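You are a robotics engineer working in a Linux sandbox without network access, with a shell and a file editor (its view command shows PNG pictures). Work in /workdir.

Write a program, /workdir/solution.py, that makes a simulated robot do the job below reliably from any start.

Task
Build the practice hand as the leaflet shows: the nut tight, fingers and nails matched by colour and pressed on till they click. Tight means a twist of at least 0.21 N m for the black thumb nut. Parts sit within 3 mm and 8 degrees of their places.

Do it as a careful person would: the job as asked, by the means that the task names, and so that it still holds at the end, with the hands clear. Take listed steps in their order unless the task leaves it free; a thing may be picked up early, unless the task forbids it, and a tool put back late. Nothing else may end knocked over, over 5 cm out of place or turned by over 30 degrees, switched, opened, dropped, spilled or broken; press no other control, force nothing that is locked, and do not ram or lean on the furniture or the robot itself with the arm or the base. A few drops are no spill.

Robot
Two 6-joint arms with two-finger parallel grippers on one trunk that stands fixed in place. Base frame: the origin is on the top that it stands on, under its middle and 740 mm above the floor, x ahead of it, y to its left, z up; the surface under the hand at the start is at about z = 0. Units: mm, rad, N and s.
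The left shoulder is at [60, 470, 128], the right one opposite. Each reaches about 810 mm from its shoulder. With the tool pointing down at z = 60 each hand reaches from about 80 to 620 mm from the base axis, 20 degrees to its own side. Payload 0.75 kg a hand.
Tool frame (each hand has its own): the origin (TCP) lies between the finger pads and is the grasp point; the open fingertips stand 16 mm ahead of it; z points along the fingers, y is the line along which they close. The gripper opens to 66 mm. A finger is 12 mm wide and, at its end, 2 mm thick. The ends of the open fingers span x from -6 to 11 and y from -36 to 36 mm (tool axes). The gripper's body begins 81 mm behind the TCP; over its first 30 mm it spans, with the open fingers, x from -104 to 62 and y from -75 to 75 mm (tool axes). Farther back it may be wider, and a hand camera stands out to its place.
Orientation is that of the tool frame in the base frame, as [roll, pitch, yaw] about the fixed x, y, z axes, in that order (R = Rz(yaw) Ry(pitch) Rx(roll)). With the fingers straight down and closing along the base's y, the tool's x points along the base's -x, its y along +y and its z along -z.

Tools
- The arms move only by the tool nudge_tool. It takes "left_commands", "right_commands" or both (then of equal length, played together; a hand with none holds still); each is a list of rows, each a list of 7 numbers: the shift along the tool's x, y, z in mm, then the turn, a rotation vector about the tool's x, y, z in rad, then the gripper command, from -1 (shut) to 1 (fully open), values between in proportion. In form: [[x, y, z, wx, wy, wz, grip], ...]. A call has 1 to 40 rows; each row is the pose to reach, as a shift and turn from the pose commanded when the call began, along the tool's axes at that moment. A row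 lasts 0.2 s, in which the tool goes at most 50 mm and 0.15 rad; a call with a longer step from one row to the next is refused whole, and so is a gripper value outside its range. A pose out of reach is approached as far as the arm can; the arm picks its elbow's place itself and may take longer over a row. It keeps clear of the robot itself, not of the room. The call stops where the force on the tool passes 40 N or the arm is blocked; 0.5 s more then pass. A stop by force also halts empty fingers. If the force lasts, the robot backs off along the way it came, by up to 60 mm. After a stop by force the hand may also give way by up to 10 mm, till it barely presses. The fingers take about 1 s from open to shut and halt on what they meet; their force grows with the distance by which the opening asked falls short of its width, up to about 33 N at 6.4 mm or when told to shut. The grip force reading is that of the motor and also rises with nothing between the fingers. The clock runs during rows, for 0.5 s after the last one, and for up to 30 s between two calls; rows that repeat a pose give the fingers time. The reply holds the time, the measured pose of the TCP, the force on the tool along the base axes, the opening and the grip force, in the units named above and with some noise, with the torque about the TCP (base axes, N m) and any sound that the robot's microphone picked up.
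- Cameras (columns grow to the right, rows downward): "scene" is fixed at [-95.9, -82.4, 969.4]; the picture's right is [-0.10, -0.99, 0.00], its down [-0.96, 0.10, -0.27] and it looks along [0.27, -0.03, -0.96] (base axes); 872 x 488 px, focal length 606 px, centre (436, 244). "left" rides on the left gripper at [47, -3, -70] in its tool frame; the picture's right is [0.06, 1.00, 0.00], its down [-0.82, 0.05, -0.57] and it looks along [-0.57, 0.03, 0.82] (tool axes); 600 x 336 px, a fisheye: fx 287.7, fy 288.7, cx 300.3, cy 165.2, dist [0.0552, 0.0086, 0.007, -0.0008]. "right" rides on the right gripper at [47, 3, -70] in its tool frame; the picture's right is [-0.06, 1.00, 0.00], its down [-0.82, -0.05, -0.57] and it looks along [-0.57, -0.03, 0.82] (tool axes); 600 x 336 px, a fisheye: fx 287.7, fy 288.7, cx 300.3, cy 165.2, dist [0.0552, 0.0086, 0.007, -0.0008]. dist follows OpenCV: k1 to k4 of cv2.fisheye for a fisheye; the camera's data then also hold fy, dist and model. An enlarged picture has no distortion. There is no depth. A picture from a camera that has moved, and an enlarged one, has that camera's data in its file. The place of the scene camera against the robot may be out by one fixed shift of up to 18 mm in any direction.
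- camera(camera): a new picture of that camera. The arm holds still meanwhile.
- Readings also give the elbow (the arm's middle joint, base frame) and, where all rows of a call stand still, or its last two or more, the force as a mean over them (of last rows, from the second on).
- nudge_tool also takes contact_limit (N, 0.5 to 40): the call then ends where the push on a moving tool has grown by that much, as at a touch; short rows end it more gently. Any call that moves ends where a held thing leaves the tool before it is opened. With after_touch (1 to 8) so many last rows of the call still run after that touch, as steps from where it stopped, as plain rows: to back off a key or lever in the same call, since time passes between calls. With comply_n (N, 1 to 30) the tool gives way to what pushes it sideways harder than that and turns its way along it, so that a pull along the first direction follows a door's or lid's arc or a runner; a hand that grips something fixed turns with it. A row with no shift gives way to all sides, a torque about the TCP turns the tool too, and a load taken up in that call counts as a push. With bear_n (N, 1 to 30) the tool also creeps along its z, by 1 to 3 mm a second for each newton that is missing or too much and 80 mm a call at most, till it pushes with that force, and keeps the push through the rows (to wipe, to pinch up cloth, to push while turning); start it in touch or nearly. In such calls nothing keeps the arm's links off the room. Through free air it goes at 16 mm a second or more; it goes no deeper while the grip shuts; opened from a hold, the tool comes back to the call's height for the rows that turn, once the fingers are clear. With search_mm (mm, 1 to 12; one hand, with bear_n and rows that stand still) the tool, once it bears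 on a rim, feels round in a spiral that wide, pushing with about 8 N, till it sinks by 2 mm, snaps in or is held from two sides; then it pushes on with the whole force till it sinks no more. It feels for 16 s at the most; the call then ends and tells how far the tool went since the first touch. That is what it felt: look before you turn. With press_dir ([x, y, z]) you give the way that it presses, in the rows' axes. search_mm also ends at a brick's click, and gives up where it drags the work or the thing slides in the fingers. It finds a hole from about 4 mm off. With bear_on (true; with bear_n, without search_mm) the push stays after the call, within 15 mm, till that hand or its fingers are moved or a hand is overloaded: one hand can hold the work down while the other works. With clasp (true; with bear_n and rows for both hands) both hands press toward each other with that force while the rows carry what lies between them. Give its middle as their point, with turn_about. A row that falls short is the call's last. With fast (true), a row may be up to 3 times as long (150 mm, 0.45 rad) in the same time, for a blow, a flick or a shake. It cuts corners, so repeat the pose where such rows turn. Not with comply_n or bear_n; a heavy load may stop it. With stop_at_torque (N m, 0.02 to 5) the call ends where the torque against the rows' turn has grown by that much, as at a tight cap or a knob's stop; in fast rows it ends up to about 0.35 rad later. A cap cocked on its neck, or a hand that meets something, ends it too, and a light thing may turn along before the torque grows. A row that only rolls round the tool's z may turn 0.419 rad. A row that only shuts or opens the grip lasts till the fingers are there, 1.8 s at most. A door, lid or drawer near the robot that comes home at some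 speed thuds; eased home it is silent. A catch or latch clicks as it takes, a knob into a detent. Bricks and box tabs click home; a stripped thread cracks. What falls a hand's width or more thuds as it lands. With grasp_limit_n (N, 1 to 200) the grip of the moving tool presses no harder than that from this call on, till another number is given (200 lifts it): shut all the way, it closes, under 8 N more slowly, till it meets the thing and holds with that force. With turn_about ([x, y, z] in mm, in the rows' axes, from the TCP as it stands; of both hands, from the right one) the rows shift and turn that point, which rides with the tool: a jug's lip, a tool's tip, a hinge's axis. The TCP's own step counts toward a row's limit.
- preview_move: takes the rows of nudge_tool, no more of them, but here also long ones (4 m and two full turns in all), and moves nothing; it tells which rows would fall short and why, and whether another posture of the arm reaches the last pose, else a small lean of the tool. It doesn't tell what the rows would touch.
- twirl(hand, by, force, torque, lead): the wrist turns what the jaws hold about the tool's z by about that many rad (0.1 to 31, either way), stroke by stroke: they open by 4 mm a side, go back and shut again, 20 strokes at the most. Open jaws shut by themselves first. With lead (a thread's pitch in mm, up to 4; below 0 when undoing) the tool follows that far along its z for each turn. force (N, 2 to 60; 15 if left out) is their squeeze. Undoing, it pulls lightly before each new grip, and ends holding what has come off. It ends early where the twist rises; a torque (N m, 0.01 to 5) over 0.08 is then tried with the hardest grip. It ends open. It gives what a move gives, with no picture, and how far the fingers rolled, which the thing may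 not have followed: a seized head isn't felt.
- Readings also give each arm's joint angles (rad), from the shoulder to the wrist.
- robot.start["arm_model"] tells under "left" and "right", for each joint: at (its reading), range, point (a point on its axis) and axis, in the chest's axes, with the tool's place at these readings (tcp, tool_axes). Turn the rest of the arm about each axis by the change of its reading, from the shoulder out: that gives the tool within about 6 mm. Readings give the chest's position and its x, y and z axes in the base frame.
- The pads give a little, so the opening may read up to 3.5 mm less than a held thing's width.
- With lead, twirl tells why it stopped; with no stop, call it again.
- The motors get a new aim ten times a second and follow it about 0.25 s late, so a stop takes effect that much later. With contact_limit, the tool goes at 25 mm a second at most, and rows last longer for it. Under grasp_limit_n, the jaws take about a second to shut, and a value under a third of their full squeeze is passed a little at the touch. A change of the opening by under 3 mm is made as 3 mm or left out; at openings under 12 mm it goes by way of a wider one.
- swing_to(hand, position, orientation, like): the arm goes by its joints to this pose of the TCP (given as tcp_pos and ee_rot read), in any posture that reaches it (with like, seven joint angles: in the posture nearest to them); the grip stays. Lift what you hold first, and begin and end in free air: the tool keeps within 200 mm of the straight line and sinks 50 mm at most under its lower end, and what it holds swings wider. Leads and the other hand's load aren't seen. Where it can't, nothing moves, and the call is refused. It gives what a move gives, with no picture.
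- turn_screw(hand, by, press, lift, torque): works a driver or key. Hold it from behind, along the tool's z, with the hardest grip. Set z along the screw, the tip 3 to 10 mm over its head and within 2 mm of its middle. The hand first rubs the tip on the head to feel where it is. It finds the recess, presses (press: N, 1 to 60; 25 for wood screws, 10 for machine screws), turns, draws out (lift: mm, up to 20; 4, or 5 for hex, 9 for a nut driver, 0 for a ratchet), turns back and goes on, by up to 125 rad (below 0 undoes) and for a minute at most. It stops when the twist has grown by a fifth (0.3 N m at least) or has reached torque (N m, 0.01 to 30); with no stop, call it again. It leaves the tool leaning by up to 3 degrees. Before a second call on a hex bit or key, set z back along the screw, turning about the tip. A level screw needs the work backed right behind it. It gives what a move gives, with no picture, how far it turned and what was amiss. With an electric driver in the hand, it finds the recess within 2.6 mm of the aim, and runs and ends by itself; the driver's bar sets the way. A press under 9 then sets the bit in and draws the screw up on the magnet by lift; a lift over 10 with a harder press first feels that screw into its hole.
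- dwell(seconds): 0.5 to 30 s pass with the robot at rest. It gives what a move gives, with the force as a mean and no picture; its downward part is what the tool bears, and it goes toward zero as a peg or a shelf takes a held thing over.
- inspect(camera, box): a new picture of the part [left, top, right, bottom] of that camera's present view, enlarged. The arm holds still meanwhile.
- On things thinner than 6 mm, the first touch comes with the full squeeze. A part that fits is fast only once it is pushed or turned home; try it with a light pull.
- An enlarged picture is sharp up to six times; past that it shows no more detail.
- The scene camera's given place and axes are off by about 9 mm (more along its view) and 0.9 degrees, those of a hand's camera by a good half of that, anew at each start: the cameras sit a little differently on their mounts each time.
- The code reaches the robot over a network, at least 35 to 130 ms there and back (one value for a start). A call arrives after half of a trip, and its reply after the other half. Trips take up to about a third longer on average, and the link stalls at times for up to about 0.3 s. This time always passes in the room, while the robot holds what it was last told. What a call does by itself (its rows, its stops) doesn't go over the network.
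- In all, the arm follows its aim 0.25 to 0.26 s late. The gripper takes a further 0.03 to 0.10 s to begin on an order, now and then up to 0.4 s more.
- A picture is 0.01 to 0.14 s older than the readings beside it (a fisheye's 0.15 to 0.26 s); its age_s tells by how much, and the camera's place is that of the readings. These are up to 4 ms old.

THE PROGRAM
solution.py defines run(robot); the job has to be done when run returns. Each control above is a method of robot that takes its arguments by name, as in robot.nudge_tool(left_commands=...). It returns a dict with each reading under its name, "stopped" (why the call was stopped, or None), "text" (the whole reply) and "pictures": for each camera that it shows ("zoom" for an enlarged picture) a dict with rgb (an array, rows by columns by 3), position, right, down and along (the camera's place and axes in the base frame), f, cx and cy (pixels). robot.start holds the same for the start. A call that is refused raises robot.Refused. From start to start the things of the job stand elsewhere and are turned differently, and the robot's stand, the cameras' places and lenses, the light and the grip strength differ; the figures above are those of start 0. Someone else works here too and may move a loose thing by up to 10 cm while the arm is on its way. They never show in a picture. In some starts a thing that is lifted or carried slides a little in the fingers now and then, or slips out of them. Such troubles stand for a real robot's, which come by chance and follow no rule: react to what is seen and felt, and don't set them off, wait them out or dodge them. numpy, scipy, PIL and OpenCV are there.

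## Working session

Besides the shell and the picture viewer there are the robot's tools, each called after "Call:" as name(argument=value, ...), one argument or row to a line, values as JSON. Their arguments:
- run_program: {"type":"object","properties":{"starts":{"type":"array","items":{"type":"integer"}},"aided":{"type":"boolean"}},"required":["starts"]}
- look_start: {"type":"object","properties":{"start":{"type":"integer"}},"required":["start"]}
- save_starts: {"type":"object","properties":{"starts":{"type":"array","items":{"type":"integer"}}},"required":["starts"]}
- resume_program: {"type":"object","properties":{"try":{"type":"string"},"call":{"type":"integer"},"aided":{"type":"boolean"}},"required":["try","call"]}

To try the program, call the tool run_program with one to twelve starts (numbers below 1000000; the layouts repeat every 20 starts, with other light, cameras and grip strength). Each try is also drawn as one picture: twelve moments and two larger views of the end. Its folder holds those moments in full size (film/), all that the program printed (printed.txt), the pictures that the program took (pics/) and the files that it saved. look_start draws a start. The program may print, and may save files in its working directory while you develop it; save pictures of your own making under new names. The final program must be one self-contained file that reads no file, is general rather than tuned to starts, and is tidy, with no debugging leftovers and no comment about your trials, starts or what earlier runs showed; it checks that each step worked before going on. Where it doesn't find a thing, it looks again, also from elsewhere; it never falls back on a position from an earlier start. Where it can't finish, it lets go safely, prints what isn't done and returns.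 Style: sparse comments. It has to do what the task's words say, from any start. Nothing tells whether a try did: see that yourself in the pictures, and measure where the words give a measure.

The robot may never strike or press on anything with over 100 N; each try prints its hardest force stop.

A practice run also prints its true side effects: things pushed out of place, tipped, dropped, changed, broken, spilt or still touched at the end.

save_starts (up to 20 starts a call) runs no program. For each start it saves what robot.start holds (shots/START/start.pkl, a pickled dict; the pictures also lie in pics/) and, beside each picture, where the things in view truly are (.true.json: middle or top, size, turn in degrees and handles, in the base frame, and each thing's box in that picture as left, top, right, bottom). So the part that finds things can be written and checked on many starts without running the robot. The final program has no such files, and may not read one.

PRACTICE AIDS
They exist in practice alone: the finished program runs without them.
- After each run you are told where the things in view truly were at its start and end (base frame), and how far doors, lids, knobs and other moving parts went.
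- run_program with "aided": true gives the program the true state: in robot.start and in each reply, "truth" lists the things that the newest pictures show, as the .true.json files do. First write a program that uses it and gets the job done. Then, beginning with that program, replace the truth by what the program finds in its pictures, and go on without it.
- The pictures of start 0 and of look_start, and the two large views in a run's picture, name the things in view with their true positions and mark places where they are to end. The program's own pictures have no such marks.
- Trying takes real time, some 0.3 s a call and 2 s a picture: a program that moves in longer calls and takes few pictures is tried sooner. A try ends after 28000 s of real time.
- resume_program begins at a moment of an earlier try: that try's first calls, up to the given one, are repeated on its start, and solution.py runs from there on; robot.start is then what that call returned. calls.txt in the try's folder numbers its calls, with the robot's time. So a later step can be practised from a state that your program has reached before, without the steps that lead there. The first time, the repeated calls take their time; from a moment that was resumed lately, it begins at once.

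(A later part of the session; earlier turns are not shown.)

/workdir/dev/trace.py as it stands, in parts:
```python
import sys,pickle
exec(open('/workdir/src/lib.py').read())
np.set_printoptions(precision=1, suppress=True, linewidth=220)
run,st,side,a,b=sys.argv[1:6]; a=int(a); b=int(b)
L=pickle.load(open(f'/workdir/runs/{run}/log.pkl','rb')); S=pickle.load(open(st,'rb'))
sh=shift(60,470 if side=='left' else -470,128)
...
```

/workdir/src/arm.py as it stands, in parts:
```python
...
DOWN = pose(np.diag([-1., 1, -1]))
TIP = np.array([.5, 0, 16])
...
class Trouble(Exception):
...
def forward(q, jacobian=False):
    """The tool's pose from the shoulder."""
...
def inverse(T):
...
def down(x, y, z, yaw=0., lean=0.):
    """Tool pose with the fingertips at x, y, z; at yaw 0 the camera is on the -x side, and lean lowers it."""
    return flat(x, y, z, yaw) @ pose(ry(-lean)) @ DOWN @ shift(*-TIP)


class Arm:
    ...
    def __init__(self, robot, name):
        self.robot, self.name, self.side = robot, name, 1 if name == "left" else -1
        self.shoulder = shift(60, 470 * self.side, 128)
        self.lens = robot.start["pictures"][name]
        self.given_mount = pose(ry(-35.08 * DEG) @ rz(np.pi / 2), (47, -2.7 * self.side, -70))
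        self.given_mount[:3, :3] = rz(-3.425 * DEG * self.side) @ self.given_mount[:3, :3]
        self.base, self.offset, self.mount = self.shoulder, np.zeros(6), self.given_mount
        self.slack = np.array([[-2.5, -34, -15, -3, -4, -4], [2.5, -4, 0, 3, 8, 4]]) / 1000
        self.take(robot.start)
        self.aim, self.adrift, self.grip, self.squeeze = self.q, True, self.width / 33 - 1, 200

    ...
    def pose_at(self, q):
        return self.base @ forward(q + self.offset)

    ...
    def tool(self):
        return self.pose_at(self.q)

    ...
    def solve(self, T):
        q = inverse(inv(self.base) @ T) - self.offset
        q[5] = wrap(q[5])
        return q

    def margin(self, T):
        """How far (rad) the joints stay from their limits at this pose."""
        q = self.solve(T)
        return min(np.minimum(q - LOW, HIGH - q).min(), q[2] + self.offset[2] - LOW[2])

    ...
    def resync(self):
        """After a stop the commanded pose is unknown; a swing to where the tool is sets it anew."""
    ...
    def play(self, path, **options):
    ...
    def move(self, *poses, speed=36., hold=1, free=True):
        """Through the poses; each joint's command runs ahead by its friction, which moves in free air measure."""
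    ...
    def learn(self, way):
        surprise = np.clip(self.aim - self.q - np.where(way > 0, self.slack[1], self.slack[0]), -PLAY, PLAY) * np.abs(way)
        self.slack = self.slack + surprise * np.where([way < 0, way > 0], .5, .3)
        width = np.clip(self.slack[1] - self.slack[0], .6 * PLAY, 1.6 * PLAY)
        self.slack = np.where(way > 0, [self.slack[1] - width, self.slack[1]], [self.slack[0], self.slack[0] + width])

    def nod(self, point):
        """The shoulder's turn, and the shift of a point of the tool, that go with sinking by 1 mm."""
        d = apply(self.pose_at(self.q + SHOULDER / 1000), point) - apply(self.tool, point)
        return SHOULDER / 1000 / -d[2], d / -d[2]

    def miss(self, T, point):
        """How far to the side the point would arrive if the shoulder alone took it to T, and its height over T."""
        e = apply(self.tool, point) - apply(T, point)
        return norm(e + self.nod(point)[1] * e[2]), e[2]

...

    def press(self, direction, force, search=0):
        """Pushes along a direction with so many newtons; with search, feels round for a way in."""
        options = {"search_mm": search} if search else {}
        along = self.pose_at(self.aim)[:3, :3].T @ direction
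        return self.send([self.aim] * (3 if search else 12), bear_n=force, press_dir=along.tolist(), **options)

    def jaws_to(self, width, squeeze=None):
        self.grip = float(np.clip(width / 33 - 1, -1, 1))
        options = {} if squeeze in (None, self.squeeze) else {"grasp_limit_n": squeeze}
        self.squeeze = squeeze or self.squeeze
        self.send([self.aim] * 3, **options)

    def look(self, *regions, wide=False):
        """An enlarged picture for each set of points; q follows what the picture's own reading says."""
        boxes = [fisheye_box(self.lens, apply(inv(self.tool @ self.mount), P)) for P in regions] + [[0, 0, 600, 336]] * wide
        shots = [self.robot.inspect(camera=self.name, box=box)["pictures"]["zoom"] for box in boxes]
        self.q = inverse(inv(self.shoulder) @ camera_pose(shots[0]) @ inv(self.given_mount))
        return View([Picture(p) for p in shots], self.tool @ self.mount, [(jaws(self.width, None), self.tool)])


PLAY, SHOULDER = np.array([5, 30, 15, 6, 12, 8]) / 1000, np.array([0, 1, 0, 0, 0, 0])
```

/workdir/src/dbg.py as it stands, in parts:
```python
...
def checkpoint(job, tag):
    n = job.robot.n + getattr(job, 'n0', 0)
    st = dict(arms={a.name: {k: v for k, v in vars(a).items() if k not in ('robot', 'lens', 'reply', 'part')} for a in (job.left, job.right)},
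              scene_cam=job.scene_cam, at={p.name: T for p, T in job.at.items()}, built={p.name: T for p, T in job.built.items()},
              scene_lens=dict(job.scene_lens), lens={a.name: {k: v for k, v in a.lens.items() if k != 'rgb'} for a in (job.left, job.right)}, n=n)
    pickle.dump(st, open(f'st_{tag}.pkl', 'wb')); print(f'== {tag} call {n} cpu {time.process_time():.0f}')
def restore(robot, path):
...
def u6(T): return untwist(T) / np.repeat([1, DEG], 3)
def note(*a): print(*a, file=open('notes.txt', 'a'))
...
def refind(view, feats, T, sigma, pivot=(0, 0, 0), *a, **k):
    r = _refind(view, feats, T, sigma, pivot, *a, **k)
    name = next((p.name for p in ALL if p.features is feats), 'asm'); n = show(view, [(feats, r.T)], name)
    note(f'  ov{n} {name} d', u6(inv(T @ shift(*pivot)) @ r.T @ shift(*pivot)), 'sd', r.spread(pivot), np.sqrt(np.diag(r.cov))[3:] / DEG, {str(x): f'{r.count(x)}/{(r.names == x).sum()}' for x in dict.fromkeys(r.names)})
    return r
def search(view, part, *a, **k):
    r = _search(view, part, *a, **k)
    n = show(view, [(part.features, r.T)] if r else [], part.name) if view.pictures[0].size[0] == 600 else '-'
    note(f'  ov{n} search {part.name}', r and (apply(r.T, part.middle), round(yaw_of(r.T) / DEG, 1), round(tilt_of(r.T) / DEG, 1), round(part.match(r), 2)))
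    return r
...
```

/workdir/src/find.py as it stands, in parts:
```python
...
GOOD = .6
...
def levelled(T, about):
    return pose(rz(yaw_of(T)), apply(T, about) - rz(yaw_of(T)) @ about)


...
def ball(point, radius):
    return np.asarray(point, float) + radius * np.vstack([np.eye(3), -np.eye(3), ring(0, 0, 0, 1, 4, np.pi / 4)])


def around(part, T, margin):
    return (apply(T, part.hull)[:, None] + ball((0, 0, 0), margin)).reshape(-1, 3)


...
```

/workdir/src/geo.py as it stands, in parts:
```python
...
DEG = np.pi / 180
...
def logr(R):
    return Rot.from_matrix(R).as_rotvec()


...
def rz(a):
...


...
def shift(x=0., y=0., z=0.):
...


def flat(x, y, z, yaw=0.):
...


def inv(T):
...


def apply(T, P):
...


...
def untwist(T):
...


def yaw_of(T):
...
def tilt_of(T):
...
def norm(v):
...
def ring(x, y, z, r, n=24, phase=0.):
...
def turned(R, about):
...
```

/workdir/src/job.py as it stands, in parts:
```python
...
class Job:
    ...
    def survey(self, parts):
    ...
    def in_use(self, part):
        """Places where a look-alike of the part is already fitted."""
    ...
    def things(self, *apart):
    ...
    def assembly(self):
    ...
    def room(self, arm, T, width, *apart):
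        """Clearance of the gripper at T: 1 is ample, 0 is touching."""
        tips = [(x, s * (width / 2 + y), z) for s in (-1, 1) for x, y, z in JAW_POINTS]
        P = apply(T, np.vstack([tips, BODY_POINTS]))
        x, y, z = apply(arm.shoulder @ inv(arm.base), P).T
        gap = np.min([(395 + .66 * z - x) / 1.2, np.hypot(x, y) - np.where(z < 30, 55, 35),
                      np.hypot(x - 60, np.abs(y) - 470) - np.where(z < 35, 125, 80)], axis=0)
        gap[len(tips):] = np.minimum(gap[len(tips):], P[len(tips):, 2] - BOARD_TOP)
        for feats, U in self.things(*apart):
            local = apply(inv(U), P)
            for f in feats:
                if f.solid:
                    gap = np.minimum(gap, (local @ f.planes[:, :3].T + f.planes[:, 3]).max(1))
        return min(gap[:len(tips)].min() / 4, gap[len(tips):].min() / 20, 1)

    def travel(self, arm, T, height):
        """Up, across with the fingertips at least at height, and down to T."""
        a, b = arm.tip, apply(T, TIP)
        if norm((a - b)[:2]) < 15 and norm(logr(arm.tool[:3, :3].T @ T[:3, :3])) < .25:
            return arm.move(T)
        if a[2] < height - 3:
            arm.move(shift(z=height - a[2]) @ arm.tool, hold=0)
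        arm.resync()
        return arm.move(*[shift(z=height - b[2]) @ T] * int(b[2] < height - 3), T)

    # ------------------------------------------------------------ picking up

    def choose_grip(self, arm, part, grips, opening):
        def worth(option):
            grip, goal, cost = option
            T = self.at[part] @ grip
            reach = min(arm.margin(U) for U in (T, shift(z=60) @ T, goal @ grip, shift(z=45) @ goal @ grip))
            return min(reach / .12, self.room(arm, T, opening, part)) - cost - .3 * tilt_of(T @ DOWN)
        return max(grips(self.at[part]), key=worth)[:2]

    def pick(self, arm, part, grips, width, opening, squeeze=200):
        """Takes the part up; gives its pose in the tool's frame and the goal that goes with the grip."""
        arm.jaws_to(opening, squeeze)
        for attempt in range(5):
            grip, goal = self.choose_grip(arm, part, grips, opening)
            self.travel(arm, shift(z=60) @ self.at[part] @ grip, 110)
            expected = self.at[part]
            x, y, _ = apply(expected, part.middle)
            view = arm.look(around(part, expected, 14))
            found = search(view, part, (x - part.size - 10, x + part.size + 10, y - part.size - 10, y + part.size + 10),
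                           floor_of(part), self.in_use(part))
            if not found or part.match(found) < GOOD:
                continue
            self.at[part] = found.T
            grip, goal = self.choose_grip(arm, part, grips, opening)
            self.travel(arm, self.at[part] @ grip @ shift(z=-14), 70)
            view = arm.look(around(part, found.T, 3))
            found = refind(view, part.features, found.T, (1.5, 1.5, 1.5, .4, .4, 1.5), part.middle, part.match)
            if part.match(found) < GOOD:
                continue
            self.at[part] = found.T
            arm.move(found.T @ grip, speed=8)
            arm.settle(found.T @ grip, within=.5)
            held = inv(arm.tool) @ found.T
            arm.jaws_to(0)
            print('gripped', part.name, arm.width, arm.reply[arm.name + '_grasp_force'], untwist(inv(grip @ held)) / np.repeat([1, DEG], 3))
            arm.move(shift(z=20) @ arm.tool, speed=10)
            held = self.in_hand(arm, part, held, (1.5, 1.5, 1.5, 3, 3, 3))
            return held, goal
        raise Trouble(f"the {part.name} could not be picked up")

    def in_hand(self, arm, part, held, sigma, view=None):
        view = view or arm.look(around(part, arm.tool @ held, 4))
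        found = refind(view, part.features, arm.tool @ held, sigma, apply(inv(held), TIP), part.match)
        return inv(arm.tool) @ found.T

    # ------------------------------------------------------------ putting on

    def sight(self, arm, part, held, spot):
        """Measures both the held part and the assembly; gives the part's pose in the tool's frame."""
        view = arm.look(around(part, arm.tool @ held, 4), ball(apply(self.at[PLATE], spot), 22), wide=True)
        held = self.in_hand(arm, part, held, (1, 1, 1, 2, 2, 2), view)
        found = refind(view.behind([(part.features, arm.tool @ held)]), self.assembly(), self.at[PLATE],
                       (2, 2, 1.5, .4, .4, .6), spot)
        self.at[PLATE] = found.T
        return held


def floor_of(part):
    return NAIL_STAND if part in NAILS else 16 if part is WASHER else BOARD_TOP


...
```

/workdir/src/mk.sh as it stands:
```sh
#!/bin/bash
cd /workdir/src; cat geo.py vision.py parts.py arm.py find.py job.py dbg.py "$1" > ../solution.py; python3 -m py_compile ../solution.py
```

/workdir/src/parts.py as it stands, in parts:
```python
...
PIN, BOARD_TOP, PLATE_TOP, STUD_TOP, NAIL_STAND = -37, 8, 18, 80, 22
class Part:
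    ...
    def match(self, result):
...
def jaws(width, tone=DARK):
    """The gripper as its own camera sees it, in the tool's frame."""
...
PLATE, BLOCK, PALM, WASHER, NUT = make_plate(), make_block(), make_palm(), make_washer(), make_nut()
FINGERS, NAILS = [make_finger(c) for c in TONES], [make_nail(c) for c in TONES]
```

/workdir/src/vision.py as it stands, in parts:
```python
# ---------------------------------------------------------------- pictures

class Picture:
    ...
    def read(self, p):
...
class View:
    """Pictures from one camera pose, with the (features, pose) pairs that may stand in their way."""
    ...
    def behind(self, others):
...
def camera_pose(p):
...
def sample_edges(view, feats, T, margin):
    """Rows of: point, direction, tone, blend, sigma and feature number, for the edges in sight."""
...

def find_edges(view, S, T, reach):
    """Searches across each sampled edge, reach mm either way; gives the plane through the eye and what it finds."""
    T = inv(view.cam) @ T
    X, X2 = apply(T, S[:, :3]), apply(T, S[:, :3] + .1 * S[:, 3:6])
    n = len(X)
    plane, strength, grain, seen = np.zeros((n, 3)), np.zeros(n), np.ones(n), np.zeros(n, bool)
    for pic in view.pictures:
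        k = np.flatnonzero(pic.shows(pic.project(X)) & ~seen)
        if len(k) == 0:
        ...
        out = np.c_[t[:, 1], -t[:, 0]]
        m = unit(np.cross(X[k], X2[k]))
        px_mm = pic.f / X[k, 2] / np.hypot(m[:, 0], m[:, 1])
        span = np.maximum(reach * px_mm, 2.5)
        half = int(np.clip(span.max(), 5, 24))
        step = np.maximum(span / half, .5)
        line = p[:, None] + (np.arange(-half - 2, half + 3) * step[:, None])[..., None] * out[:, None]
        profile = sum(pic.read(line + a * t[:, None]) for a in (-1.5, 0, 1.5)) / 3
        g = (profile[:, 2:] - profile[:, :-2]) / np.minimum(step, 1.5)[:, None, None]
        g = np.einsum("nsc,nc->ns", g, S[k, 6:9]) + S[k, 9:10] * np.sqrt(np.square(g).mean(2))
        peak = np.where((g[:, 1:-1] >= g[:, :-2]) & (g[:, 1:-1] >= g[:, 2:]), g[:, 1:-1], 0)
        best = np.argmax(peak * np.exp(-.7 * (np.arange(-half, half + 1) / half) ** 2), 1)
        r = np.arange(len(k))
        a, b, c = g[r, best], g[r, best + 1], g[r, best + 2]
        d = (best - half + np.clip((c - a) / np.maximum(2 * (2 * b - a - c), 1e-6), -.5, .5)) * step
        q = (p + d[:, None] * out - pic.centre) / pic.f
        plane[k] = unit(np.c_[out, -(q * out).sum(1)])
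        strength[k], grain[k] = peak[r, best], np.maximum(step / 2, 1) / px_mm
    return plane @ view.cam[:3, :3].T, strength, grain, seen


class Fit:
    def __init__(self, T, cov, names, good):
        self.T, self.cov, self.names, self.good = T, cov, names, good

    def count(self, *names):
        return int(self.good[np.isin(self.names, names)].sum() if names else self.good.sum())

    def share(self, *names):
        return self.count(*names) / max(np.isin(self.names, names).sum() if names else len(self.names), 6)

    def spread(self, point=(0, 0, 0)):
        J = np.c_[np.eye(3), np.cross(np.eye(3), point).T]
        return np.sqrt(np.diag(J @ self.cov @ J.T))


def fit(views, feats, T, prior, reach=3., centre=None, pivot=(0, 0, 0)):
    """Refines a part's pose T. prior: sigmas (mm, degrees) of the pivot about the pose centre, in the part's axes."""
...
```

```bash
cd /workdir/src; python3 - <<'E'
s=open('arm.py').read()
a=s.index('    def nod(self'); b=s.index('    def press(')
new='''    def miss(self, T, point=TIP):
        """How far a point of the tool is beside its place at T, and how far above it."""
        e = apply(self.tool, point) - apply(T, point)
        return norm(e[:2]), e[2]

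    def settle(self, T, point=TIP, within=1., rise=12., tries=12):
        """The joints move in jerks, so the tool comes down on T again and again until it stands well."""
        goal = self.solve(T)
        back = self.solve(shift(z=rise) @ T) - goal
        way = np.where(back < 0, 1, -1)
        back -= .003 * way
        for k in range(tries):
            near, far = np.where(way > 0, self.slack[::-1], self.slack)
            path = [goal + back + lag for lag in (far, far, (near + far) / 2)]
            if self.play(path + [goal + near + back * s for s in (1, .8, .6, .4, .2, 0, 0)])["stopped"]:
                return False
            self.lead = near
            self.learn(way)
            side, height = self.miss(T, point)
            if side < within * (1 + k / 8) and abs(height) < 2.5 and norm(logr(T[:3, :3].T @ self.tool[:3, :3])) < .7 * DEG:
                return True
        return False

    def sink(self, *poses, speed=2.5, **options):
        """Goes on from where it settled, with the same lead in each joint."""
        path = [self.aim - self.lead]
        for T in poses:
            change = self.solve(T) - path[-1]
            n = int(max(norm(apply(T, TIP) - apply(self.pose_at(path[-1]), TIP)) / speed, np.abs(change).max() / .03)) + 1
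            path += [path[-1] + change * k / n for k in range(1, n + 1)]
        return not self.play([q + self.lead for q in path[1:] + path[-1:]], **options)["stopped"]

'''
s=s[:a]+new+s[b:]
s=s.replace('PLAY, SHOULDER = np.array([5, 30, 15, 6, 12, 8]) / 1000, np.array([0, 1, 0, 0, 0, 0])\n','PLAY = np.array([5, 30, 15, 6, 12, 8]) / 1000\n')
s=s.replace("self.aim, self.adrift, self.grip, self.squeeze = self.q, True, self.width / 33 - 1, 200","self.aim, self.lead, self.adrift, self.grip, self.squeeze = self.q, np.zeros(6), True, self.width / 33 - 1, 200")
open('arm.py','w').write(s)
E
cat > t_palm2.py <<'E'
def test(robot):
    job = restore(robot, '/workdir/runs/012_start9/st_hover.pkl'); arm = job.left
    held, home = pickle.load(open('/workdir/runs/012_start9/held.pkl','rb'))
    at = lambda z, x=0, y=0: job.at[PLATE] @ shift(x, y, z) @ home @ inv(held)
    st = lambda t: note(t, u6(inv(job.at[PLATE]) @ arm.tool @ held @ inv(home) @ shift(z=38)), arm.force, arm.reply['t'])
    point = apply(held @ inv(home), (0,0,38))
    arm.slack = np.array([[-2.5, -34, -15, -3, -4, -4], [2.5, -4, 0, 3, 8, 4]]) / 1000
    arm.move(at(66), free=False)
    for k in range(10):
        arm.settle(at(58), point, 3); e = apply(arm.tool, point); q = arm.q
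        arm.sink(at(51)); note('   free', e - apply(at(58), point), apply(arm.tool, point) - e, (arm.q - q) * 1000)
    for x, y in ((0,0),)*8:
        arm.move(at(56), free=False); arm.settle(at(45.5), point, 1)
        held = job.sight(arm, PALM, held, (0,0,80))
        arm.settle(at(45.5, x, y), point, .45); st(f'hover {x} {y}')
        arm.sink(at(34)); st('   dipped')
    for z in (26, 16, 6, -4):
        arm.sink(at(z)); st(z)
    arm.jaws_to(64); st('open')
    arm.move(shift(z=70) @ arm.tool); arm.resync()
    job.built[PALM] = home
    view = arm.look(ball(apply(job.at[PLATE], (-30,0,60)), 60), wide=True)
    job.at[PLATE] = refind(view, job.assembly(), job.at[PLATE], (2,2,2,1,1,2), (0,0,60)).T
    checkpoint(job, 'palm')
E
./mk.sh t_palm2.py
```

```text
(no output)
```

Call:
resume_program(
  try="012_start9",
  call=120,
)

```text
start 9: the program ran to its end; ended at 366 s after 112 calls; force stops 0; side effects: none; picture: runs/019_start9/film.png
truly, at the start (base frame, mm): black trainer plate middle [231.0, -41.0, 44.0], turned -90.0 degrees; pink wrist block middle [110.0, 251.0, 18.0], turned -155.0 degrees; practice palm middle [275.0, 179.0, 19.0], turned -90.0 degrees; wrist washer middle [233.0, 94.0, 17.0], turned -90.0 degrees; black thumb nut middle [163.0, 93.0, 16.0], turned -90.0 degrees; practice thumb middle [287.0, -198.0, 16.0], turned 58.0 degrees; index finger middle [131.0, -207.0, 16.0], turned 24.0 degrees; middle finger middle [340.0, -211.0, 16.0], turned 8.0 degrees; ring finger middle [183.0, -209.0, 16.0], turned -8.0 degrees; little finger middle [235.0, -200.0, 16.0], turned -24.0 degrees; blue false nail middle [185.0, -304.0, 22.0], turned 58.0 degrees; green false nail middle [339.0, -302.0, 22.0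], turned 24.0 degrees; yellow false nail middle [235.0, -302.0, 22.0], turned 8.0 degrees; orange false nail middle [288.0, -301.0, 22.0], turned -8.0 degrees; pink false nail middle [133.0, -304.0, 22.0], turned -24.0 degrees; teal face towel middle [375.0, 419.0, 22.0], its own corners [[468.0, 492.0, 5.0], [379.0, 391.0, 3.0], [439.0, 387.0, 14.0], [277.0, 532.0, 3.0]], 24% lying open
truly, at the end (base frame, mm): black trainer plate middle [232.0, -41.0, 44.0], turned -89.0 degrees; pink wrist block middle [298.0, -40.0, 28.0], turned 91.0 degrees; practice palm middle [264.0, -33.0, 67.0], turned -89.0 degrees; wrist washer middle [233.0, 94.0, 17.0], turned -90.0 degrees; black thumb nut middle [163.0, 93.0, 16.0], turned -90.0 degrees; practice thumb middle [287.0, -198.0, 16.0], turned 58.0 degrees; index finger middle [132.0, -207.0, 16.0], turned 24.0 degrees; middle finger middle [340.0, -211.0, 16.0], turned 8.0 degrees; ring finger middle [183.0, -209.0, 16.0], turned -8.0 degrees; little finger middle [235.0, -200.0, 16.0], turned -24.0 degrees; blue false nail middle [185.0, -304.0, 22.0], turned 58.0 degrees; green false nail middle [339.0, -302.0, 22.0], turned 24.0 degrees; yellow false nail middle [235.0, -302.0, 22.0], turned 8.0 degrees; orange false nail middle [288.0, -301.0, 22.0], turned -8.0 degrees; pink false nail middle [133.0, -304.0, 22.0], turned -24.0 degrees; hand parts board middle [234.0, -41.0, 11.0], turned -90.0 degrees
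== palm call 232 cpu 4
```

```bash
cd /workdir; grep -v 'palm d\|asm d' runs/019_start9/notes.txt | sed 's/\] slack/]/' | awk '/settle/{printf "%s ", $3; last=$0; next}{print}END{print last}' | cut -c1-150; tail -1 runs/019_start9/notes.txt
```

```text
4    free [-0.36  0.64 -1.95] [ 0.12 -0.56 -4.42] [ -0.09   0.87  13.61   1.69 -17.09  -6.96]
1    free [-0.36 -0.29  0.19] [ 0.23 -0.04 -5.8 ] [  0.09  -0.13  20.23   3.04 -22.06  -5.11]
1    free [ 0.63  0.6  -0.91] [-0.16 -0.38 -4.6 ] [ -0.84  -0.49  16.96   3.05 -18.95  -8.56]
1    free [-0.34 -0.47  0.37] [-0.29  0.01 -4.2 ] [ -0.42   0.47  13.28   1.26 -13.46  -6.11]
1    free [ 0.07 -1.01  0.38] [-0.9   0.85 -7.18] [ -0.96   0.65  22.6    1.81 -18.8   -7.94]
1    free [-0.02  0.64 -0.75] [-0.01 -0.58 -4.95] [  0.24   0.03  16.6    0.48 -20.31  -6.16]
1    free [-0.44 -0.25  0.6 ] [-0.18 -0.23 -5.1 ] [ -0.54   0.54  16.47   2.17 -18.04  -6.43]
1    free [-0.31  0.34 -2.16] [ 0.19 -0.27 -2.52] [ 0.45  0.63  7.36  0.21 -9.64 -2.2 ]
1    free [-0.1   0.21 -0.63] [ 0.06 -0.47 -3.69] [ -0.83  -0.74  14.61   3.63 -17.06  -6.83]
1    free [ 0.67 -0.02  1.7 ] [-0.49  0.19 -7.29] [ -0.7    1.26  22.22   2.23 -21.92  -8.75]
1 4 hover 0 0 [ 0.39  0.35 83.93 -0.21 -0.08  0.18] [0.  0.3 3.4] 239.3
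   dipped [-0.66 -0.7  73.51 -0.21 -0.08 -0.06] [ 1.7 -4.8  3.6] 241.1
1 9 hover 0 0 [-0.19 -0.14 84.18  0.03 -0.2   0.07] [ 1.9 -6.3  1.8] 268.6
   dipped [-0.19 -0.55 76.75 -0.28 -0.32 -0.07] [ 2.4 -5.2  3.7] 270.4
2 2 hover 0 0 [ 0.01 -0.15 85.74 -0.13 -0.05  0.21] [ 3.7 -8.3  4. ] 282.4
   dipped [ 0.19 -1.42 78.88 -0.6  -0.24 -0.05] [ 2.5 -4.1  4.3] 284.1
1 1 hover 0 0 [-0.35 -0.09 84.   -0.02 -0.   -0.22] [ 3.4 -8.7  2.9] 290.9
   dipped [-0.17 -0.8  78.25 -0.39 -0.08 -0.24] [ 2.4 -4.4  4. ] 292.7
2 1 hover 0 0 [ 0.11 -0.08 85.41 -0.03  0.03 -0.2 ] [ 3.7 -8.1  4. ] 302.0
   dipped [ 0.28 -0.68 76.29 -0.33 -0.01  0.2 ] [-0.5  3.5  1.3] 303.9
2 2 hover 0 0 [ 0.27 -0.22 85.22 -0.16 -0.13  0.16] [ 3.1 -5.   4.4] 316.1
   dipped [-0.06  0.01 74.3  -0.22 -0.08  0.04] [ 2.7 -5.5  3.8] 317.9
1 6 hover 0 0 [-0.55 -0.18 82.49  0.13  0.07 -0.03] [  5.1 -10.    3.1] 337.8
   dipped [-0.42 -0.56 74.06 -0.14 -0.06 -0.14] [ 3.6 -8.1  3.5] 339.6
2 3 hover 0 0 [-0.13  0.26 81.92  0.17 -0.01  0.08] [  4.6 -12.9   3.1] 354.6
   dipped [ 0.33 -0.68 76.03 -0.31 -0.08 -0.19] [ 2.3 -6.7  2.5] 356.5
26 [-0.04 -0.66 68.35 -0.37 -0.2  -0.15] [ 0.8 -2.6  1.6] 358.1
16 [ 0.14 -1.22 61.31 -0.64 -0.32 -0.35] [ 3.1 -6.   4.3] 359.7
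6 [ 0.19 -1.38 60.96 -0.85 -0.73 -0.47] [-1.5 -0.1 11.6] 361.3
-4 [ 0.44 -1.61 60.51 -1.17 -1.17 -0.41] [-1.2 -2.3 24.1] 362.9
open [ 0.1  -2.06 44.25 -0.5  -0.5  -0.21] [ 0.91 -3.61  8.4 ] 364.3
  settle True 3 [ 0.28 -1.58] [ 0.17 -0.01  0.08] [[-3, -44, -19, -1, 1, -1], [2, -21, -7, 6, 11, 6]]
  ov17 asm d [ 0.18  0.13  0.49 -0.08  0.   -0.17] sd [0.06 0.08 0.2 ] [0.08 0.06 0.05] {'edge': '153/323', 'post': '77/83', 'top': '26/48', 'stud': '30/30', 'pin': '0/25', 'hole': '0/45', 'peg': '2/121', 'tab': '4/125'}
```

```bash
cd /workdir/src; python3 - <<'E'
s=open('job.py').read()
a=s.index('    # ------------------------------------------------------------ picking up'); b=s.index('def floor_of')
new='''    # ------------------------------------------------------------ picking up

    def choose_grip(self, arm, part, options, opening):
        """options: the tool's pose in the part's frame, the part's pose where it is to go, and a cost."""
        def worth(option):
            grip, goal, cost = option
            T = self.at[part] @ grip
            reach = min(arm.margin(U) for U in (T, shift(z=60) @ T, goal @ grip, shift(z=45) @ goal @ grip))
            room = min(self.room(arm, T, opening, part), self.room(arm, goal @ grip, opening, *self.at) + .5)
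            return min(reach / .12, room) - cost - .3 * tilt_of(T @ DOWN)
        return max(options, key=worth)[:2]

    def look_for(self, arm, part, margin):
        x, y, _ = apply(self.at[part], part.middle)
        view, r = arm.look(around(part, self.at[part], margin)), part.size + margin
        found = search(view, part, (x - r, x + r, y - r, y + r), floor_of(part), self.in_use(part))
        if found and part.match(found) > GOOD:
            self.at[part] = found.T
            return True
        return False

    def pick(self, arm, part, options, width, opening, squeeze=200):
        """Takes the part up; gives its pose in the tool's frame and the goal that goes with the grip."""
        for attempt in range(6):
            arm.jaws_to(opening, squeeze)
            grip, goal = self.choose_grip(arm, part, options, opening)
            self.travel(arm, shift(z=60) @ self.at[part] @ grip, 110)
            if not self.look_for(arm, part, 14):
                self.survey([part])
                continue
            grip, goal = self.choose_grip(arm, part, options, opening)
            self.travel(arm, shift(z=16) @ self.at[part] @ grip, 70)
            found = refind(arm.look(around(part, self.at[part], 3)), part.features, self.at[part],
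                           (1.5, 1.5, 1.5, .4, .4, 1.5), part.middle, part.match)
            if part.match(found) < GOOD:
                continue
            self.at[part] = found.T
            self.descend(arm, found.T @ grip)
            held = inv(arm.tool) @ found.T
            arm.jaws_to(0)
            note('gripped', part.name, arm.width, arm.reply[arm.name + '_grasp_force'], u6(inv(grip @ held)))
            arm.move(shift(z=25) @ arm.tool, speed=10, free=False)
            held = self.in_hand(arm, part, held, (1.5, 1.5, 1.5, 3, 3, 3))
            return held, goal
        raise Trouble(f"the {part.name} could not be picked up")

    def descend(self, arm, T):
        """Down on T from well over it, in ever smaller steps, so as not to pass it."""
        arm.settle(shift(z=5) @ T, within=.7)
        for _ in range(12):
            height = arm.miss(T)[1]
            if height < .7:
                break
            arm.sink(shift(z=-max(.7 * height, 1)) @ arm.pose_at(arm.aim - arm.lead))

    def in_hand(self, arm, part, held, sigma, view=None):
        view = view or arm.look(around(part, arm.tool @ held, 4))
        found = refind(view, part.features, arm.tool @ held, sigma, apply(inv(held), TIP), part.match)
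        return inv(arm.tool) @ found.T

    # ------------------------------------------------------------ putting on

    def sight(self, arm, part, held, spot):
        """Measures both the held part and the assembly; gives the part's pose in the tool's frame."""
        view = arm.look(around(part, arm.tool @ held, 4), ball(apply(self.at[PLATE], spot), 22), wide=True)
        held = self.in_hand(arm, part, held, (1, 1, 1, 2, 2, 2), view)
        found = refind(view.behind([(part.features, arm.tool @ held)]), self.assembly(), self.at[PLATE],
                       (2, 2, 1.5, .4, .4, .6), spot)
        self.at[PLATE] = found.T
        return held

    def line_up(self, arm, part, held, home, mouth, rise):
        """Hovers with the part's opening, which meets the assembly at mouth, rise mm over its seat."""
        for height, within in ((10, None), (3.5, 1), (3.5, .45)):
            seat = self.at[PLATE] @ home @ inv(held)
            point = apply(held @ inv(home), np.subtract(mouth, (0, 0, rise)))
            if within:
                arm.settle(shift(z=rise + height) @ seat, point, within)
            else:
                self.travel(arm, shift(z=rise + height) @ seat, 112)
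            if within != .45:
                held = self.sight(arm, part, held, mouth)
        return held, seat, point

    def lower(self, arm, seat, point, until, patience):
        """Down toward the seat with a light push; where it catches, it is wriggled so many times."""
        trim, stalls, last = np.zeros(2), 0, np.inf
        while True:
            e = apply(arm.tool, point) - apply(seat, point)
            note('   lower', e, arm.force, stalls)
            stalls = stalls + 1 if e[2] > last - 1.5 else 0
            if e[2] < until or stalls > patience + 1 or arm.adrift:
                return e[2]
            trim, last = np.clip(trim - .5 * e[:2], -3, 3), e[2]
            T = shift(*trim, e[2] - 10 - 4 * min(stalls, 1)) @ seat
            wriggle = [turned(rz(1.5 * DEG * d[0]), apply(T, point)) @ shift(*d) @ T
                       for d in ring(0, 0, 0, min(stalls, 3), 6, stalls)] if stalls > 1 else []
            arm.sink(T, *wriggle, T)

    def verify(self, arm, part, home):
        """Looks from above whether the part sits at home."""
        spot = apply(home, part.middle)
        view = arm.look(around(part, self.at[PLATE] @ home, 8), ball(apply(self.at[PLATE], spot), 70), wide=True)
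        self.at[PLATE] = refind(view.behind([(part.features, self.at[PLATE] @ home)]), self.assembly(), self.at[PLATE],
                                (2, 2, 1.5, .4, .4, .6), spot).T
        found = refind(view.behind(self.things(part)), part.features, self.at[PLATE] @ home, (1, 1, 2, 2, 2, 2), part.middle)
        self.built[part] = inv(self.at[PLATE]) @ found.T

    def stack(self, arm, part, options, width, opening, squeeze=200):
        held, goal = self.pick(arm, part, options, width, opening, squeeze)
        home = inv(self.at[PLATE]) @ goal
        rise = STUD_TOP - home[2, 3]
        for attempt in range(5):
            held, seat, point = self.line_up(arm, part, held, home, (0, 0, STUD_TOP), rise)
            if self.lower(arm, seat, point, rise - 3, 0) < rise - 3:
                break
        self.lower(arm, seat, point, 4.5 if part is WASHER else 1.5, 4)
        arm.jaws_to(opening)
        arm.move(shift(z=50) @ arm.tool, free=False)
        self.verify(arm, part, home)


'''
open('job.py','w').write(s[:a]+new+s[b:])
E
cat > t_palm2.py <<'E'
def test(robot):
    job = restore(robot, '/workdir/runs/009_start9/st_block.pkl'); arm = job.left
    arm.slack = np.array([[-2.5, -34, -15, -3, -4, -4], [2.5, -4, 0, 3, 8, 4]]) / 1000
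    job.stack(arm, PALM, [(down(5,0,6,np.pi,-25*DEG), job.at[PLATE] @ PALM.home, 0)], 50, 66)
    checkpoint(job, 'palm')
    job.at[WASHER] = levelled(job.at[WASHER], (0,0,0)) @ flat(0,0,0,yaw_of(job.at[PLATE]) - yaw_of(job.at[WASHER]))
    note(job.at[WASHER])
    job.stack(arm, WASHER, [(down(0,0,-.7,np.pi,-25*DEG), job.at[PLATE] @ WASHER.home, 0)], 22, 34, 15)
    checkpoint(job, 'washer')
E
./mk.sh t_palm2.py
```

```text
(no output)
```

Call:
resume_program(
  try="009_start9",
  call=94,
)

```text
start 9: the program ran to its end; ended at 257 s after 77 calls; force stops 0; side effects: none; picture: runs/020_start9/film.png
truly, at the start (base frame, mm): black trainer plate middle [231.0, -41.0, 44.0], turned -90.0 degrees; pink wrist block middle [110.0, 251.0, 18.0], turned -155.0 degrees; practice palm middle [275.0, 179.0, 19.0], turned -90.0 degrees; wrist washer middle [233.0, 94.0, 17.0], turned -90.0 degrees; black thumb nut middle [163.0, 93.0, 16.0], turned -90.0 degrees; practice thumb middle [287.0, -198.0, 16.0], turned 58.0 degrees; index finger middle [131.0, -207.0, 16.0], turned 24.0 degrees; middle finger middle [340.0, -211.0, 16.0], turned 8.0 degrees; ring finger middle [183.0, -209.0, 16.0], turned -8.0 degrees; little finger middle [235.0, -200.0, 16.0], turned -24.0 degrees; blue false nail middle [185.0, -304.0, 22.0], turned 58.0 degrees; green false nail middle [339.0, -302.0, 22.0], turned 24.0 degrees; yellow false nail middle [235.0, -302.0, 22.0], turned 8.0 degrees; orange false nail middle [288.0, -301.0, 22.0], turned -8.0 degrees; pink false nail middle [133.0, -304.0, 22.0], turned -24.0 degrees; teal face towel middle [375.0, 419.0, 22.0], its own corners [[468.0, 492.0, 5.0], [379.0, 391.0, 3.0], [439.0, 387.0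, 14.0], [277.0, 532.0, 3.0]], 24% lying open
truly, at the end (base frame, mm): black trainer plate middle [232.0, -41.0, 44.0], turned -90.0 degrees; pink wrist block middle [298.0, -41.0, 28.0], turned 91.0 degrees; practice palm middle [265.0, -33.0, 49.0], turned -90.0 degrees; wrist washer middle [316.0, -41.0, 61.0], turned -94.0 degrees; black thumb nut middle [163.0, 93.0, 16.0], turned -90.0 degrees; practice thumb middle [287.0, -198.0, 16.0], turned 58.0 degrees; index finger middle [132.0, -207.0, 16.0], turned 24.0 degrees; middle finger middle [340.0, -211.0, 16.0], turned 8.0 degrees; ring finger middle [183.0, -209.0, 16.0], turned -8.0 degrees; little finger middle [235.0, -200.0, 16.0], turned -24.0 degrees; blue false nail middle [185.0, -304.0, 22.0], turned 58.0 degrees; green false nail middle [339.0, -302.0, 22.0], turned 24.0 degrees; yellow false nail middle [236.0, -302.0, 22.0], turned 8.0 degrees; orange false nail middle [288.0, -302.0, 22.0], turned -8.0 degrees; pink false nail middle [133.0, -304.0, 22.0], turned -24.0 degrees; hand parts board middle [234.0, -41.0, 11.0], turned -90.0 degrees
== palm call 132 cpu 3
== washer call 171 cpu 7
```

```bash
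cd /workdir; cut -c1-200 runs/020_start9/notes.txt | sed 's/ slack.*//'
```

```text
  ov1 search palm (array([266.81, 190.84,  18.38]), np.float64(1.2), np.float64(0.4), np.float64(0.95))
  ov2 palm d [-0.18 -0.08  0.12  0.05 -0.06 -0.02] sd [0.07 0.03 0.14] [0.09 0.09 0.03] {'hole': '56/56', 'edge': '64/113', 'peg': '96/109', 'tab': '85/86'}
  settle True 1 [0.37 0.26] [ 0.03 -0.06 -0.08]
gripped palm 49.7 32.4 [-0.09  0.31 -1.54  0.11  0.1  -0.22]
  ov3 palm d [-4.08  0.2  -2.08 -0.36  0.42  1.96] sd [0.11 0.06 0.25] [0.11 0.1  0.03] {'hole': '56/56', 'edge': '41/98', 'peg': '62/71', 'tab': '46/50'}
  ov4 palm d [ 0.07  0.03  0.13  0.06 -0.1  -0.01] sd [0.11 0.06 0.26] [0.12 0.1  0.03] {'hole': '53/56', 'edge': '39/110', 'peg': '62/71', 'tab': '29/50'}
  ov5 asm d [ 0.66  0.17 -0.06 -0.03 -0.02  0.05] sd [0.08 0.24 0.15] [0.11 0.05 0.08] {'edge': '80/80', 'stud': '5/5'}
  settle True 5 [0.66 0.9 ] [-0.2   0.25  0.08]
  ov6 palm d [-0.02  0.   -0.01 -0.03 -0.13 -0.03] sd [0.11 0.06 0.26] [0.11 0.09 0.03] {'hole': '52/56', 'edge': '38/111', 'peg': '61/71', 'tab': '35/49'}
  ov7 asm d [-0.09  0.06  0.03  0.    0.02  0.01] sd [0.07 0.09 0.15] [0.06 0.05 0.08] {'edge': '79/80', 'stud': '12/12'}
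  settle True 2 [ 0.43 -1.2 ] [-0.08  0.03  0.09]
   lower [-0.29 -0.32 44.3 ] [ 2.3 -6.9  3.4] 0
   lower [-0.66 -0.03 34.6 ] [ 2.04 -5.21  3.76] 0
   lower [-0.66 -0.03 34.6 ] [ 2.04 -5.21  3.76] 0
   lower [-0.48  0.12 25.61] [ 2.07 -5.2   3.78] 0
   lower [-0.63 -0.48 16.28] [ 1.71 -4.9   4.04] 0
   lower [ 0.01 -1.12  7.16] [ 1.12 -3.13  4.51] 0
   lower [ 0.37 -1.08  0.88] [ 0.11 -2.1   6.93] 0
  ov8 asm d [ 0.29 -0.06  0.27 -0.03  0.06 -0.  ] sd [0.06 0.05 0.12] [0.06 0.05 0.03] {'edge': '137/151', 'post': '91/91', 'top': '31/48', 'stud': '21/30', 'pin': '9/25'}
  ov9 palm d [ 0.41 -0.16  0.94 -0.04 -0.08 -0.48] sd [0.07 0.03 0.15] [0.1  0.09 0.03] {'hole': '40/40', 'edge': '64/112', 'peg': '108/119', 'tab': '109/117'}
[[  1.    -0.02   0.   231.04]
 [  0.02   1.     0.   106.56]
 [  0.     0.     1.    10.65]
 [  0.     0.     0.     1.  ]]
  ov10 search washer (array([226.5 , 105.53,  17.24]), np.float64(2.5), np.float64(0.0), np.float64(1.0))
  ov11 washer d [-0.19  0.08  0.05 -0.01  0.    0.02] sd [0.04 0.03 0.27] [0.4  0.39 1.28] {'edge': '60/60', 'hole': '26/26'}
  settle True 2 [ 0.5  -0.16] [-0.14  0.19  0.15]
gripped washer 21.2 16.1 [-0.54 -0.41 -0.13 -0.13  0.22 -0.01]
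  ov12 washer d [-0.25 -0.37 -0.18 -0.46  0.07 -0.29] sd [0.07 0.07 0.25] [1.82 1.63 1.98] {'edge': '53/53', 'hole': '26/26'}
  ov13 washer d [-0.01 -0.    0.   -0.09  0.11 -0.2 ] sd [0.06 0.06 0.25] [1.51 1.4  1.6 ] {'edge': '53/53', 'hole': '26/26'}
  ov14 asm d [-0.05  0.01 -0.12 -0.02  0.03  0.01] sd [0.06 0.06 0.16] [0.08 0.05 0.04] {'edge': '120/157', 'post': '44/44', 'top': '10/24', 'stud': '26/30', 'pin': '25/25', 'hole': '28/28', 'peg': '5
  settle True 2 [0.5  0.45] [0.   0.09 0.06]
  ov15 washer d [ 0.09 -0.   -0.08 -0.2  -0.07 -0.15] sd [0.06 0.06 0.25] [1.51 1.39 1.61] {'edge': '53/53', 'hole': '26/26'}
  ov16 asm d [-0.09  0.03 -0.19  0.04 -0.    0.03] sd [0.06 0.06 0.16] [0.08 0.05 0.04] {'edge': '120/158', 'post': '51/51', 'top': '11/24', 'stud': '22/30', 'pin': '25/25', 'hole': '28/28', 'peg': '5
  settle True 3 [ 0.27 -0.48] [-0.09 -0.04  0.01]
   lower [ 0.27 -0.04 23.02] [ 2.3 -5.9  5.8] 0
   lower [ 0.28 -0.54 13.63] [ 1.95 -5.06  5.26] 0
   lower [ 0.28 -0.54 13.63] [ 1.95 -5.06  5.26] 0
   lower [-0.28 -0.43  5.01] [ 2.55 -7.09  7.7 ] 0
   lower [-0.01 -0.93  4.84] [-2.32  4.24 10.89] 0
   lower [ 0.02 -0.98  4.78] [-0.91 -4.14 17.25] 1
   lower [ 0.37 -1.29  4.65] [  2.2 -11.9  19.4] 2
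   lower [ 0.1  -1.24  4.74] [-5.4 15.   9.6] 3
   lower [ 0.1  -0.87  5.04] [-5.1 13.1  9.8] 4
   lower [ 0.01 -0.81  5.03] [-5.1 12.7 10.1] 5
  ov17 asm d [-0.1  -0.16  0.84  0.04 -0.22 -0.13] sd [0.04 0.06 0.13] [0.08 0.04 0.04] {'edge': '139/189', 'post': '72/73', 'top': '22/42', 'stud': '20/30', 'pin': '7/25', 'hole': '9/41', 'peg': '82/
  ov18 washer d [ 0.2  -0.14  1.6  -0.15  0.42  0.04] sd [0.04 0.04 0.35] [1.78 1.61 1.59] {'edge': '60/60', 'hole': '8/8'}
```

```bash
cd /workdir; ls runs/020_start9/pics | head -8; ls runs/020_start9/pics | wc -l; cat src/lib.py; python3 - <<'E'
s=open('/workdir/src/vision.py').read()
old=s[s.index('        g = (profile[:, 2:] - profile[:, :-2])'):s.index('        q = (p + d[:, None] * out')]
new='''        slope = (profile[:, 2:] - profile[:, :-2]) / np.minimum(step, 1.5)[:, None, None]
        g = response(slope, S[k])
        peak = np.where((g[:, 1:-1] >= g[:, :-2]) & (g[:, 1:-1] >= g[:, 2:]), g[:, 1:-1], 0)
        places, r = np.arange(-half, half + 1), np.arange(len(k))
        best = np.argmax(peak * np.exp(-.7 * (places / half) ** 2), 1)
        # the logarithm finds an edge in any light, but shifts it toward the dark side
        g = response(slope * np.exp(profile[:, 1:-1] - profile[r, best + 2, None]), S[k])
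        top = np.argmax(np.where(np.abs(places + half - best[:, None]) * step[:, None] <= 2, g[:, 1:-1], -9), 1)
        a, b, c = g[r, top], g[r, top + 1], g[r, top + 2]
        d = (top - half + np.clip((c - a) / np.maximum(2 * (2 * b - a - c), 1e-6), -.5, .5)) * step
'''
s=s.replace(old,new)
s=s.replace('def find_edges(','''def response(slope, S):
    return np.einsum("nsc,nc->ns", slope, S[:, 6:9]) + S[:, 9:10] * np.sqrt(np.square(slope).mean(2))


def find_edges(''')
open('/workdir/src/vision_new.py','w').write(s)
E
cat > dev/off.py <<'E'
import pickle,glob,json,sys
exec(open('/workdir/src/lib.py').read())
np.set_printoptions(precision=2, suppress=True, linewidth=200)
ALL=[PLATE,BLOCK,PALM,WASHER,NUT]+FINGERS+NAILS; BY={p.name:p for p in ALL}
def u6(T): return untwist(T)/np.repeat([1,DEG],3)
def looks(run, st):
    """Hand-camera views of a run, in order."""
    L=pickle.load(open(f'/workdir/runs/{run}/log.pkl','rb')); S=pickle.load(open(f'/workdir/runs/{st}','rb'))
    files=sorted(f for f in glob.glob(f'/workdir/runs/{run}/pics/*.png') if not f.split('/')[-1].startswith('000'))
    out=[]; prev=None; width={'left':66,'right':66}
    for i,(n,k,r) in enumerate(L):
        if isinstance(r,dict):
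            for s in width: width[s]=r.get(s+'_width',width[s])
        if n=='inspect' and k['camera']!='scene':
            p=dict(r['pictures']['zoom']); p['rgb']=cv2.imread(files[p['n']-1])[:,:,::-1]; A=S['arms'][k['camera']]
            if prev!=i-1:
                q=inverse(inv(A['shoulder'])@camera_pose(p)@inv(A['given_mount'])); tool=A['base']@forward(q+A['offset'])
                out.append(dict(call=i,pics=[],tool=tool,cam=tool@A['mount'],width=width[k['camera']],side=k['camera']))
            out[-1]['pics'].append(p); prev=i
    for o in out: o['view']=View([Picture(p) for p in o['pics']],o['cam'],[(jaws(o['width'],None),o['tool'])])
    return out,S
def resid(view,feats,T):
    """Mean outward offset (mm) of the found edges, by feature name."""
    S=sample_edges(view,feats,T,.4); m,st,gr,seen=find_edges(view,S,T,.5)
    e=-((apply(T,S[:,:3])-view.cam[:3,3])*m).sum(1); ok=seen&(st>.06); names=np.array([f.name for f in feats])[S[:,11].astype(int)]
    return {str(n):round(float(np.median(e[ok&(names==n)])),2) for n in dict.fromkeys(names) if (ok&(names==n)).sum()>4}
E
cat > dev/e1.py <<'E'
exec(open('/workdir/dev/off.py').read())
V,S=looks('020_start9','020_start9/st_washer.pkl'); P=S['at']['black trainer plate' if 'black trainer plate' in S['at'] else 'plate']; B={BY[k]:T for k,T in S['built'].items()}
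for new in (0,1):
    if new:
        src=open('/workdir/src/vision_new.py').read(); exec(src[src.index('def response('):src.index('class Fit:')])
    for o in V:
        v=o['view']
        if o['width']>60 and o['cam'][1,3]<50 or o is V[-1]:
            parts=[PLATE,BLOCK,PALM]+[WASHER]*(o is V[-1]); ref=None
            for p in [PLATE,PALM,WASHER][:len(parts)-1]:
                T=P@(p.home if p is not PLATE else np.eye(4)); others=[(q.features,P@B[q]) for q in parts if q is not p]
                r=fit([v.behind(others)],p.features,T,(2,2,3,1,1,1),2)
                if ref is None: ref=r.T
                print(new,o['call'],p.name,u6(inv(ref@(p.home if p is not PLATE else np.eye(4)))@r.T) if p is not PLATE else u6(inv(P)@r.T),resid(v.behind(others),p.features,r.T))
E
python3 dev/e1.py
```

```text
116_zoom.json
116_zoom.png
120_zoom.json
120_zoom.png
123_zoom.json
123_zoom.png
131_zoom.json
131_zoom.png
50
import pickle,sys,os,json,time
for _f in ('geo','vision','parts','arm','find','job'): exec(open(f'/workdir/src/{_f}.py').read())
0 36 plate [-0.57 -1.4  -3.3  -1.09 -1.4   0.1 ] {'edge': 0.01, 'post': -0.33, 'stud': 0.06}
0 36 palm [-7.62 -0.23 -3.96  1.06  1.95 -0.41] {'hole': -0.01, 'edge': 0.16, 'peg': -0.02, 'tab': 0.17}
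0 75 plate [ 1.59 -0.12 -1.25  0.13  0.27 -0.18] {'stud': -0.02, 'pin': -0.05}
0 75 palm [-2.51 -0.2   1.73 -0.09 -0.31  0.25] {}
0 75 washer [-1.48  0.24  0.45 -0.09 -0.33  0.26] {'edge': -0.15, 'hole': 0.01}
1 36 plate [-0.89 -1.61 -3.37 -1.22 -1.23  0.03] {'edge': 0.02, 'post': -0.15, 'stud': 0.03}
1 36 palm [-7.42 -0.04 -3.73  1.15  1.69 -0.25] {'hole': 0.02, 'edge': -0.0, 'peg': 0.09, 'tab': 0.03}
1 75 plate [ 2.13 -0.47 -3.13  0.04  0.09  0.19] {'stud': -0.06, 'pin': -0.28}
1 75 palm [-2.52 -0.76  3.47  0.09 -0.1   0.01] {}
1 75 washer [-1.8   0.32  0.57 -0.02 -0.17 -0.2 ] {'edge': 0.04, 'hole': -0.11}
```

```bash
cd /workdir; ls runs/020_start9/pics | grep png | tr '\n' ' '; python3 - <<'E'
import pickle
L=pickle.load(open('/workdir/runs/020_start9/log.pkl','rb'))
print([i+94 for i,l in enumerate(L) if l[0]=='inspect'])
E
cat runs/020_start9/pics/116_zoom.json | tr -d ' \n'
```

```text
116_zoom.png 120_zoom.png 123_zoom.png 131_zoom.png 134_zoom.png 135_zoom.png 136_zoom.png 144_zoom.png 145_zoom.png 146_zoom.png 157_zoom.png 158_zoom.png 159_zoom.png 164_zoom.png 166_zoom.png 174_zoom.png 178_zoom.png 179_zoom.png 180_zoom.png 183_zoom.png 184_zoom.png 185_zoom.png 202_zoom.png 203_zoom.png 204_zoom.png [98, 100, 107, 110, 111, 112, 118, 119, 120, 130, 131, 132, 136, 138, 145, 148, 149, 150, 153, 154, 155, 169, 170, 171]
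{"position":[304.9,-25.4,182.7],"right":[0.1474,-0.9838,0.1018],"down":[-0.9553,-0.1149,0.2724],"along":[-0.2563,-0.1375,-0.9567],"f":781.7,"cx":283.8,"cy":411.9,"age_s":0.181}
```

```bash
cd /workdir; python3 - <<'E'
s=open('dev/off.py').read()
s=s.replace("    out=[]; prev=None;","    key=lambda p:(p['f'],p['cx'],p['cy'],tuple(p['position'])); files={key(json.load(open(f[:-3]+'json'))):f for f in files}\n    out=[]; prev=None;").replace("files[p['n']-1]","files[key(p)]")
open('dev/off.py','w').write(s)
E
python3 dev/e1.py
```

```text
0 36 plate [ 0.04  0.06 -0.52 -0.06  0.19  0.08] {'edge': -0.02, 'post': -0.36, 'top': -0.48, 'stud': 0.17, 'pin': -0.01}
0 36 palm [ 0.37 -0.6   1.03 -0.05 -0.08 -0.47] {'hole': 0.03, 'edge': 0.05, 'peg': -0.0, 'tab': 0.15}
0 75 plate [ 0.01 -0.04 -0.06  0.04  0.   -0.01] {'edge': -0.0, 'post': -0.39, 'top': -0.73, 'stud': 0.16, 'pin': 0.14}
0 75 palm [ 1.68  0.72  3.42 -0.03 -0.16 -0.02] {'hole': -0.04, 'edge': -0.04, 'peg': -0.44, 'tab': 0.54}
0 75 washer [ 0.19 -0.05  1.75 -0.07  0.09 -0.  ] {'edge': -0.01, 'hole': 0.02}
1 36 plate [ 0.08 -0.01 -0.07 -0.08  0.14  0.07] {'edge': -0.0, 'post': 0.01, 'top': -0.53, 'stud': 0.11, 'pin': -0.28}
1 36 palm [ 0.46 -0.52  0.83  0.03 -0.08 -0.43] {'hole': 0.08, 'edge': -0.15, 'peg': 0.11, 'tab': 0.09}
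1 75 plate [ 0.05 -0.07  0.13  0.01  0.07  0.05] {'edge': -0.03, 'post': 0.03, 'top': -0.61, 'stud': 0.13, 'pin': 0.1}
1 75 palm [ 0.89  0.77  1.08 -0.04 -0.28  0.1 ] {'hole': 0.09, 'edge': -0.16, 'peg': 0.1, 'tab': 0.4}
1 75 washer [ 0.06 -0.07  1.16 -0.04  0.15 -0.05] {'edge': -0.01, 'hole': 0.06}
```

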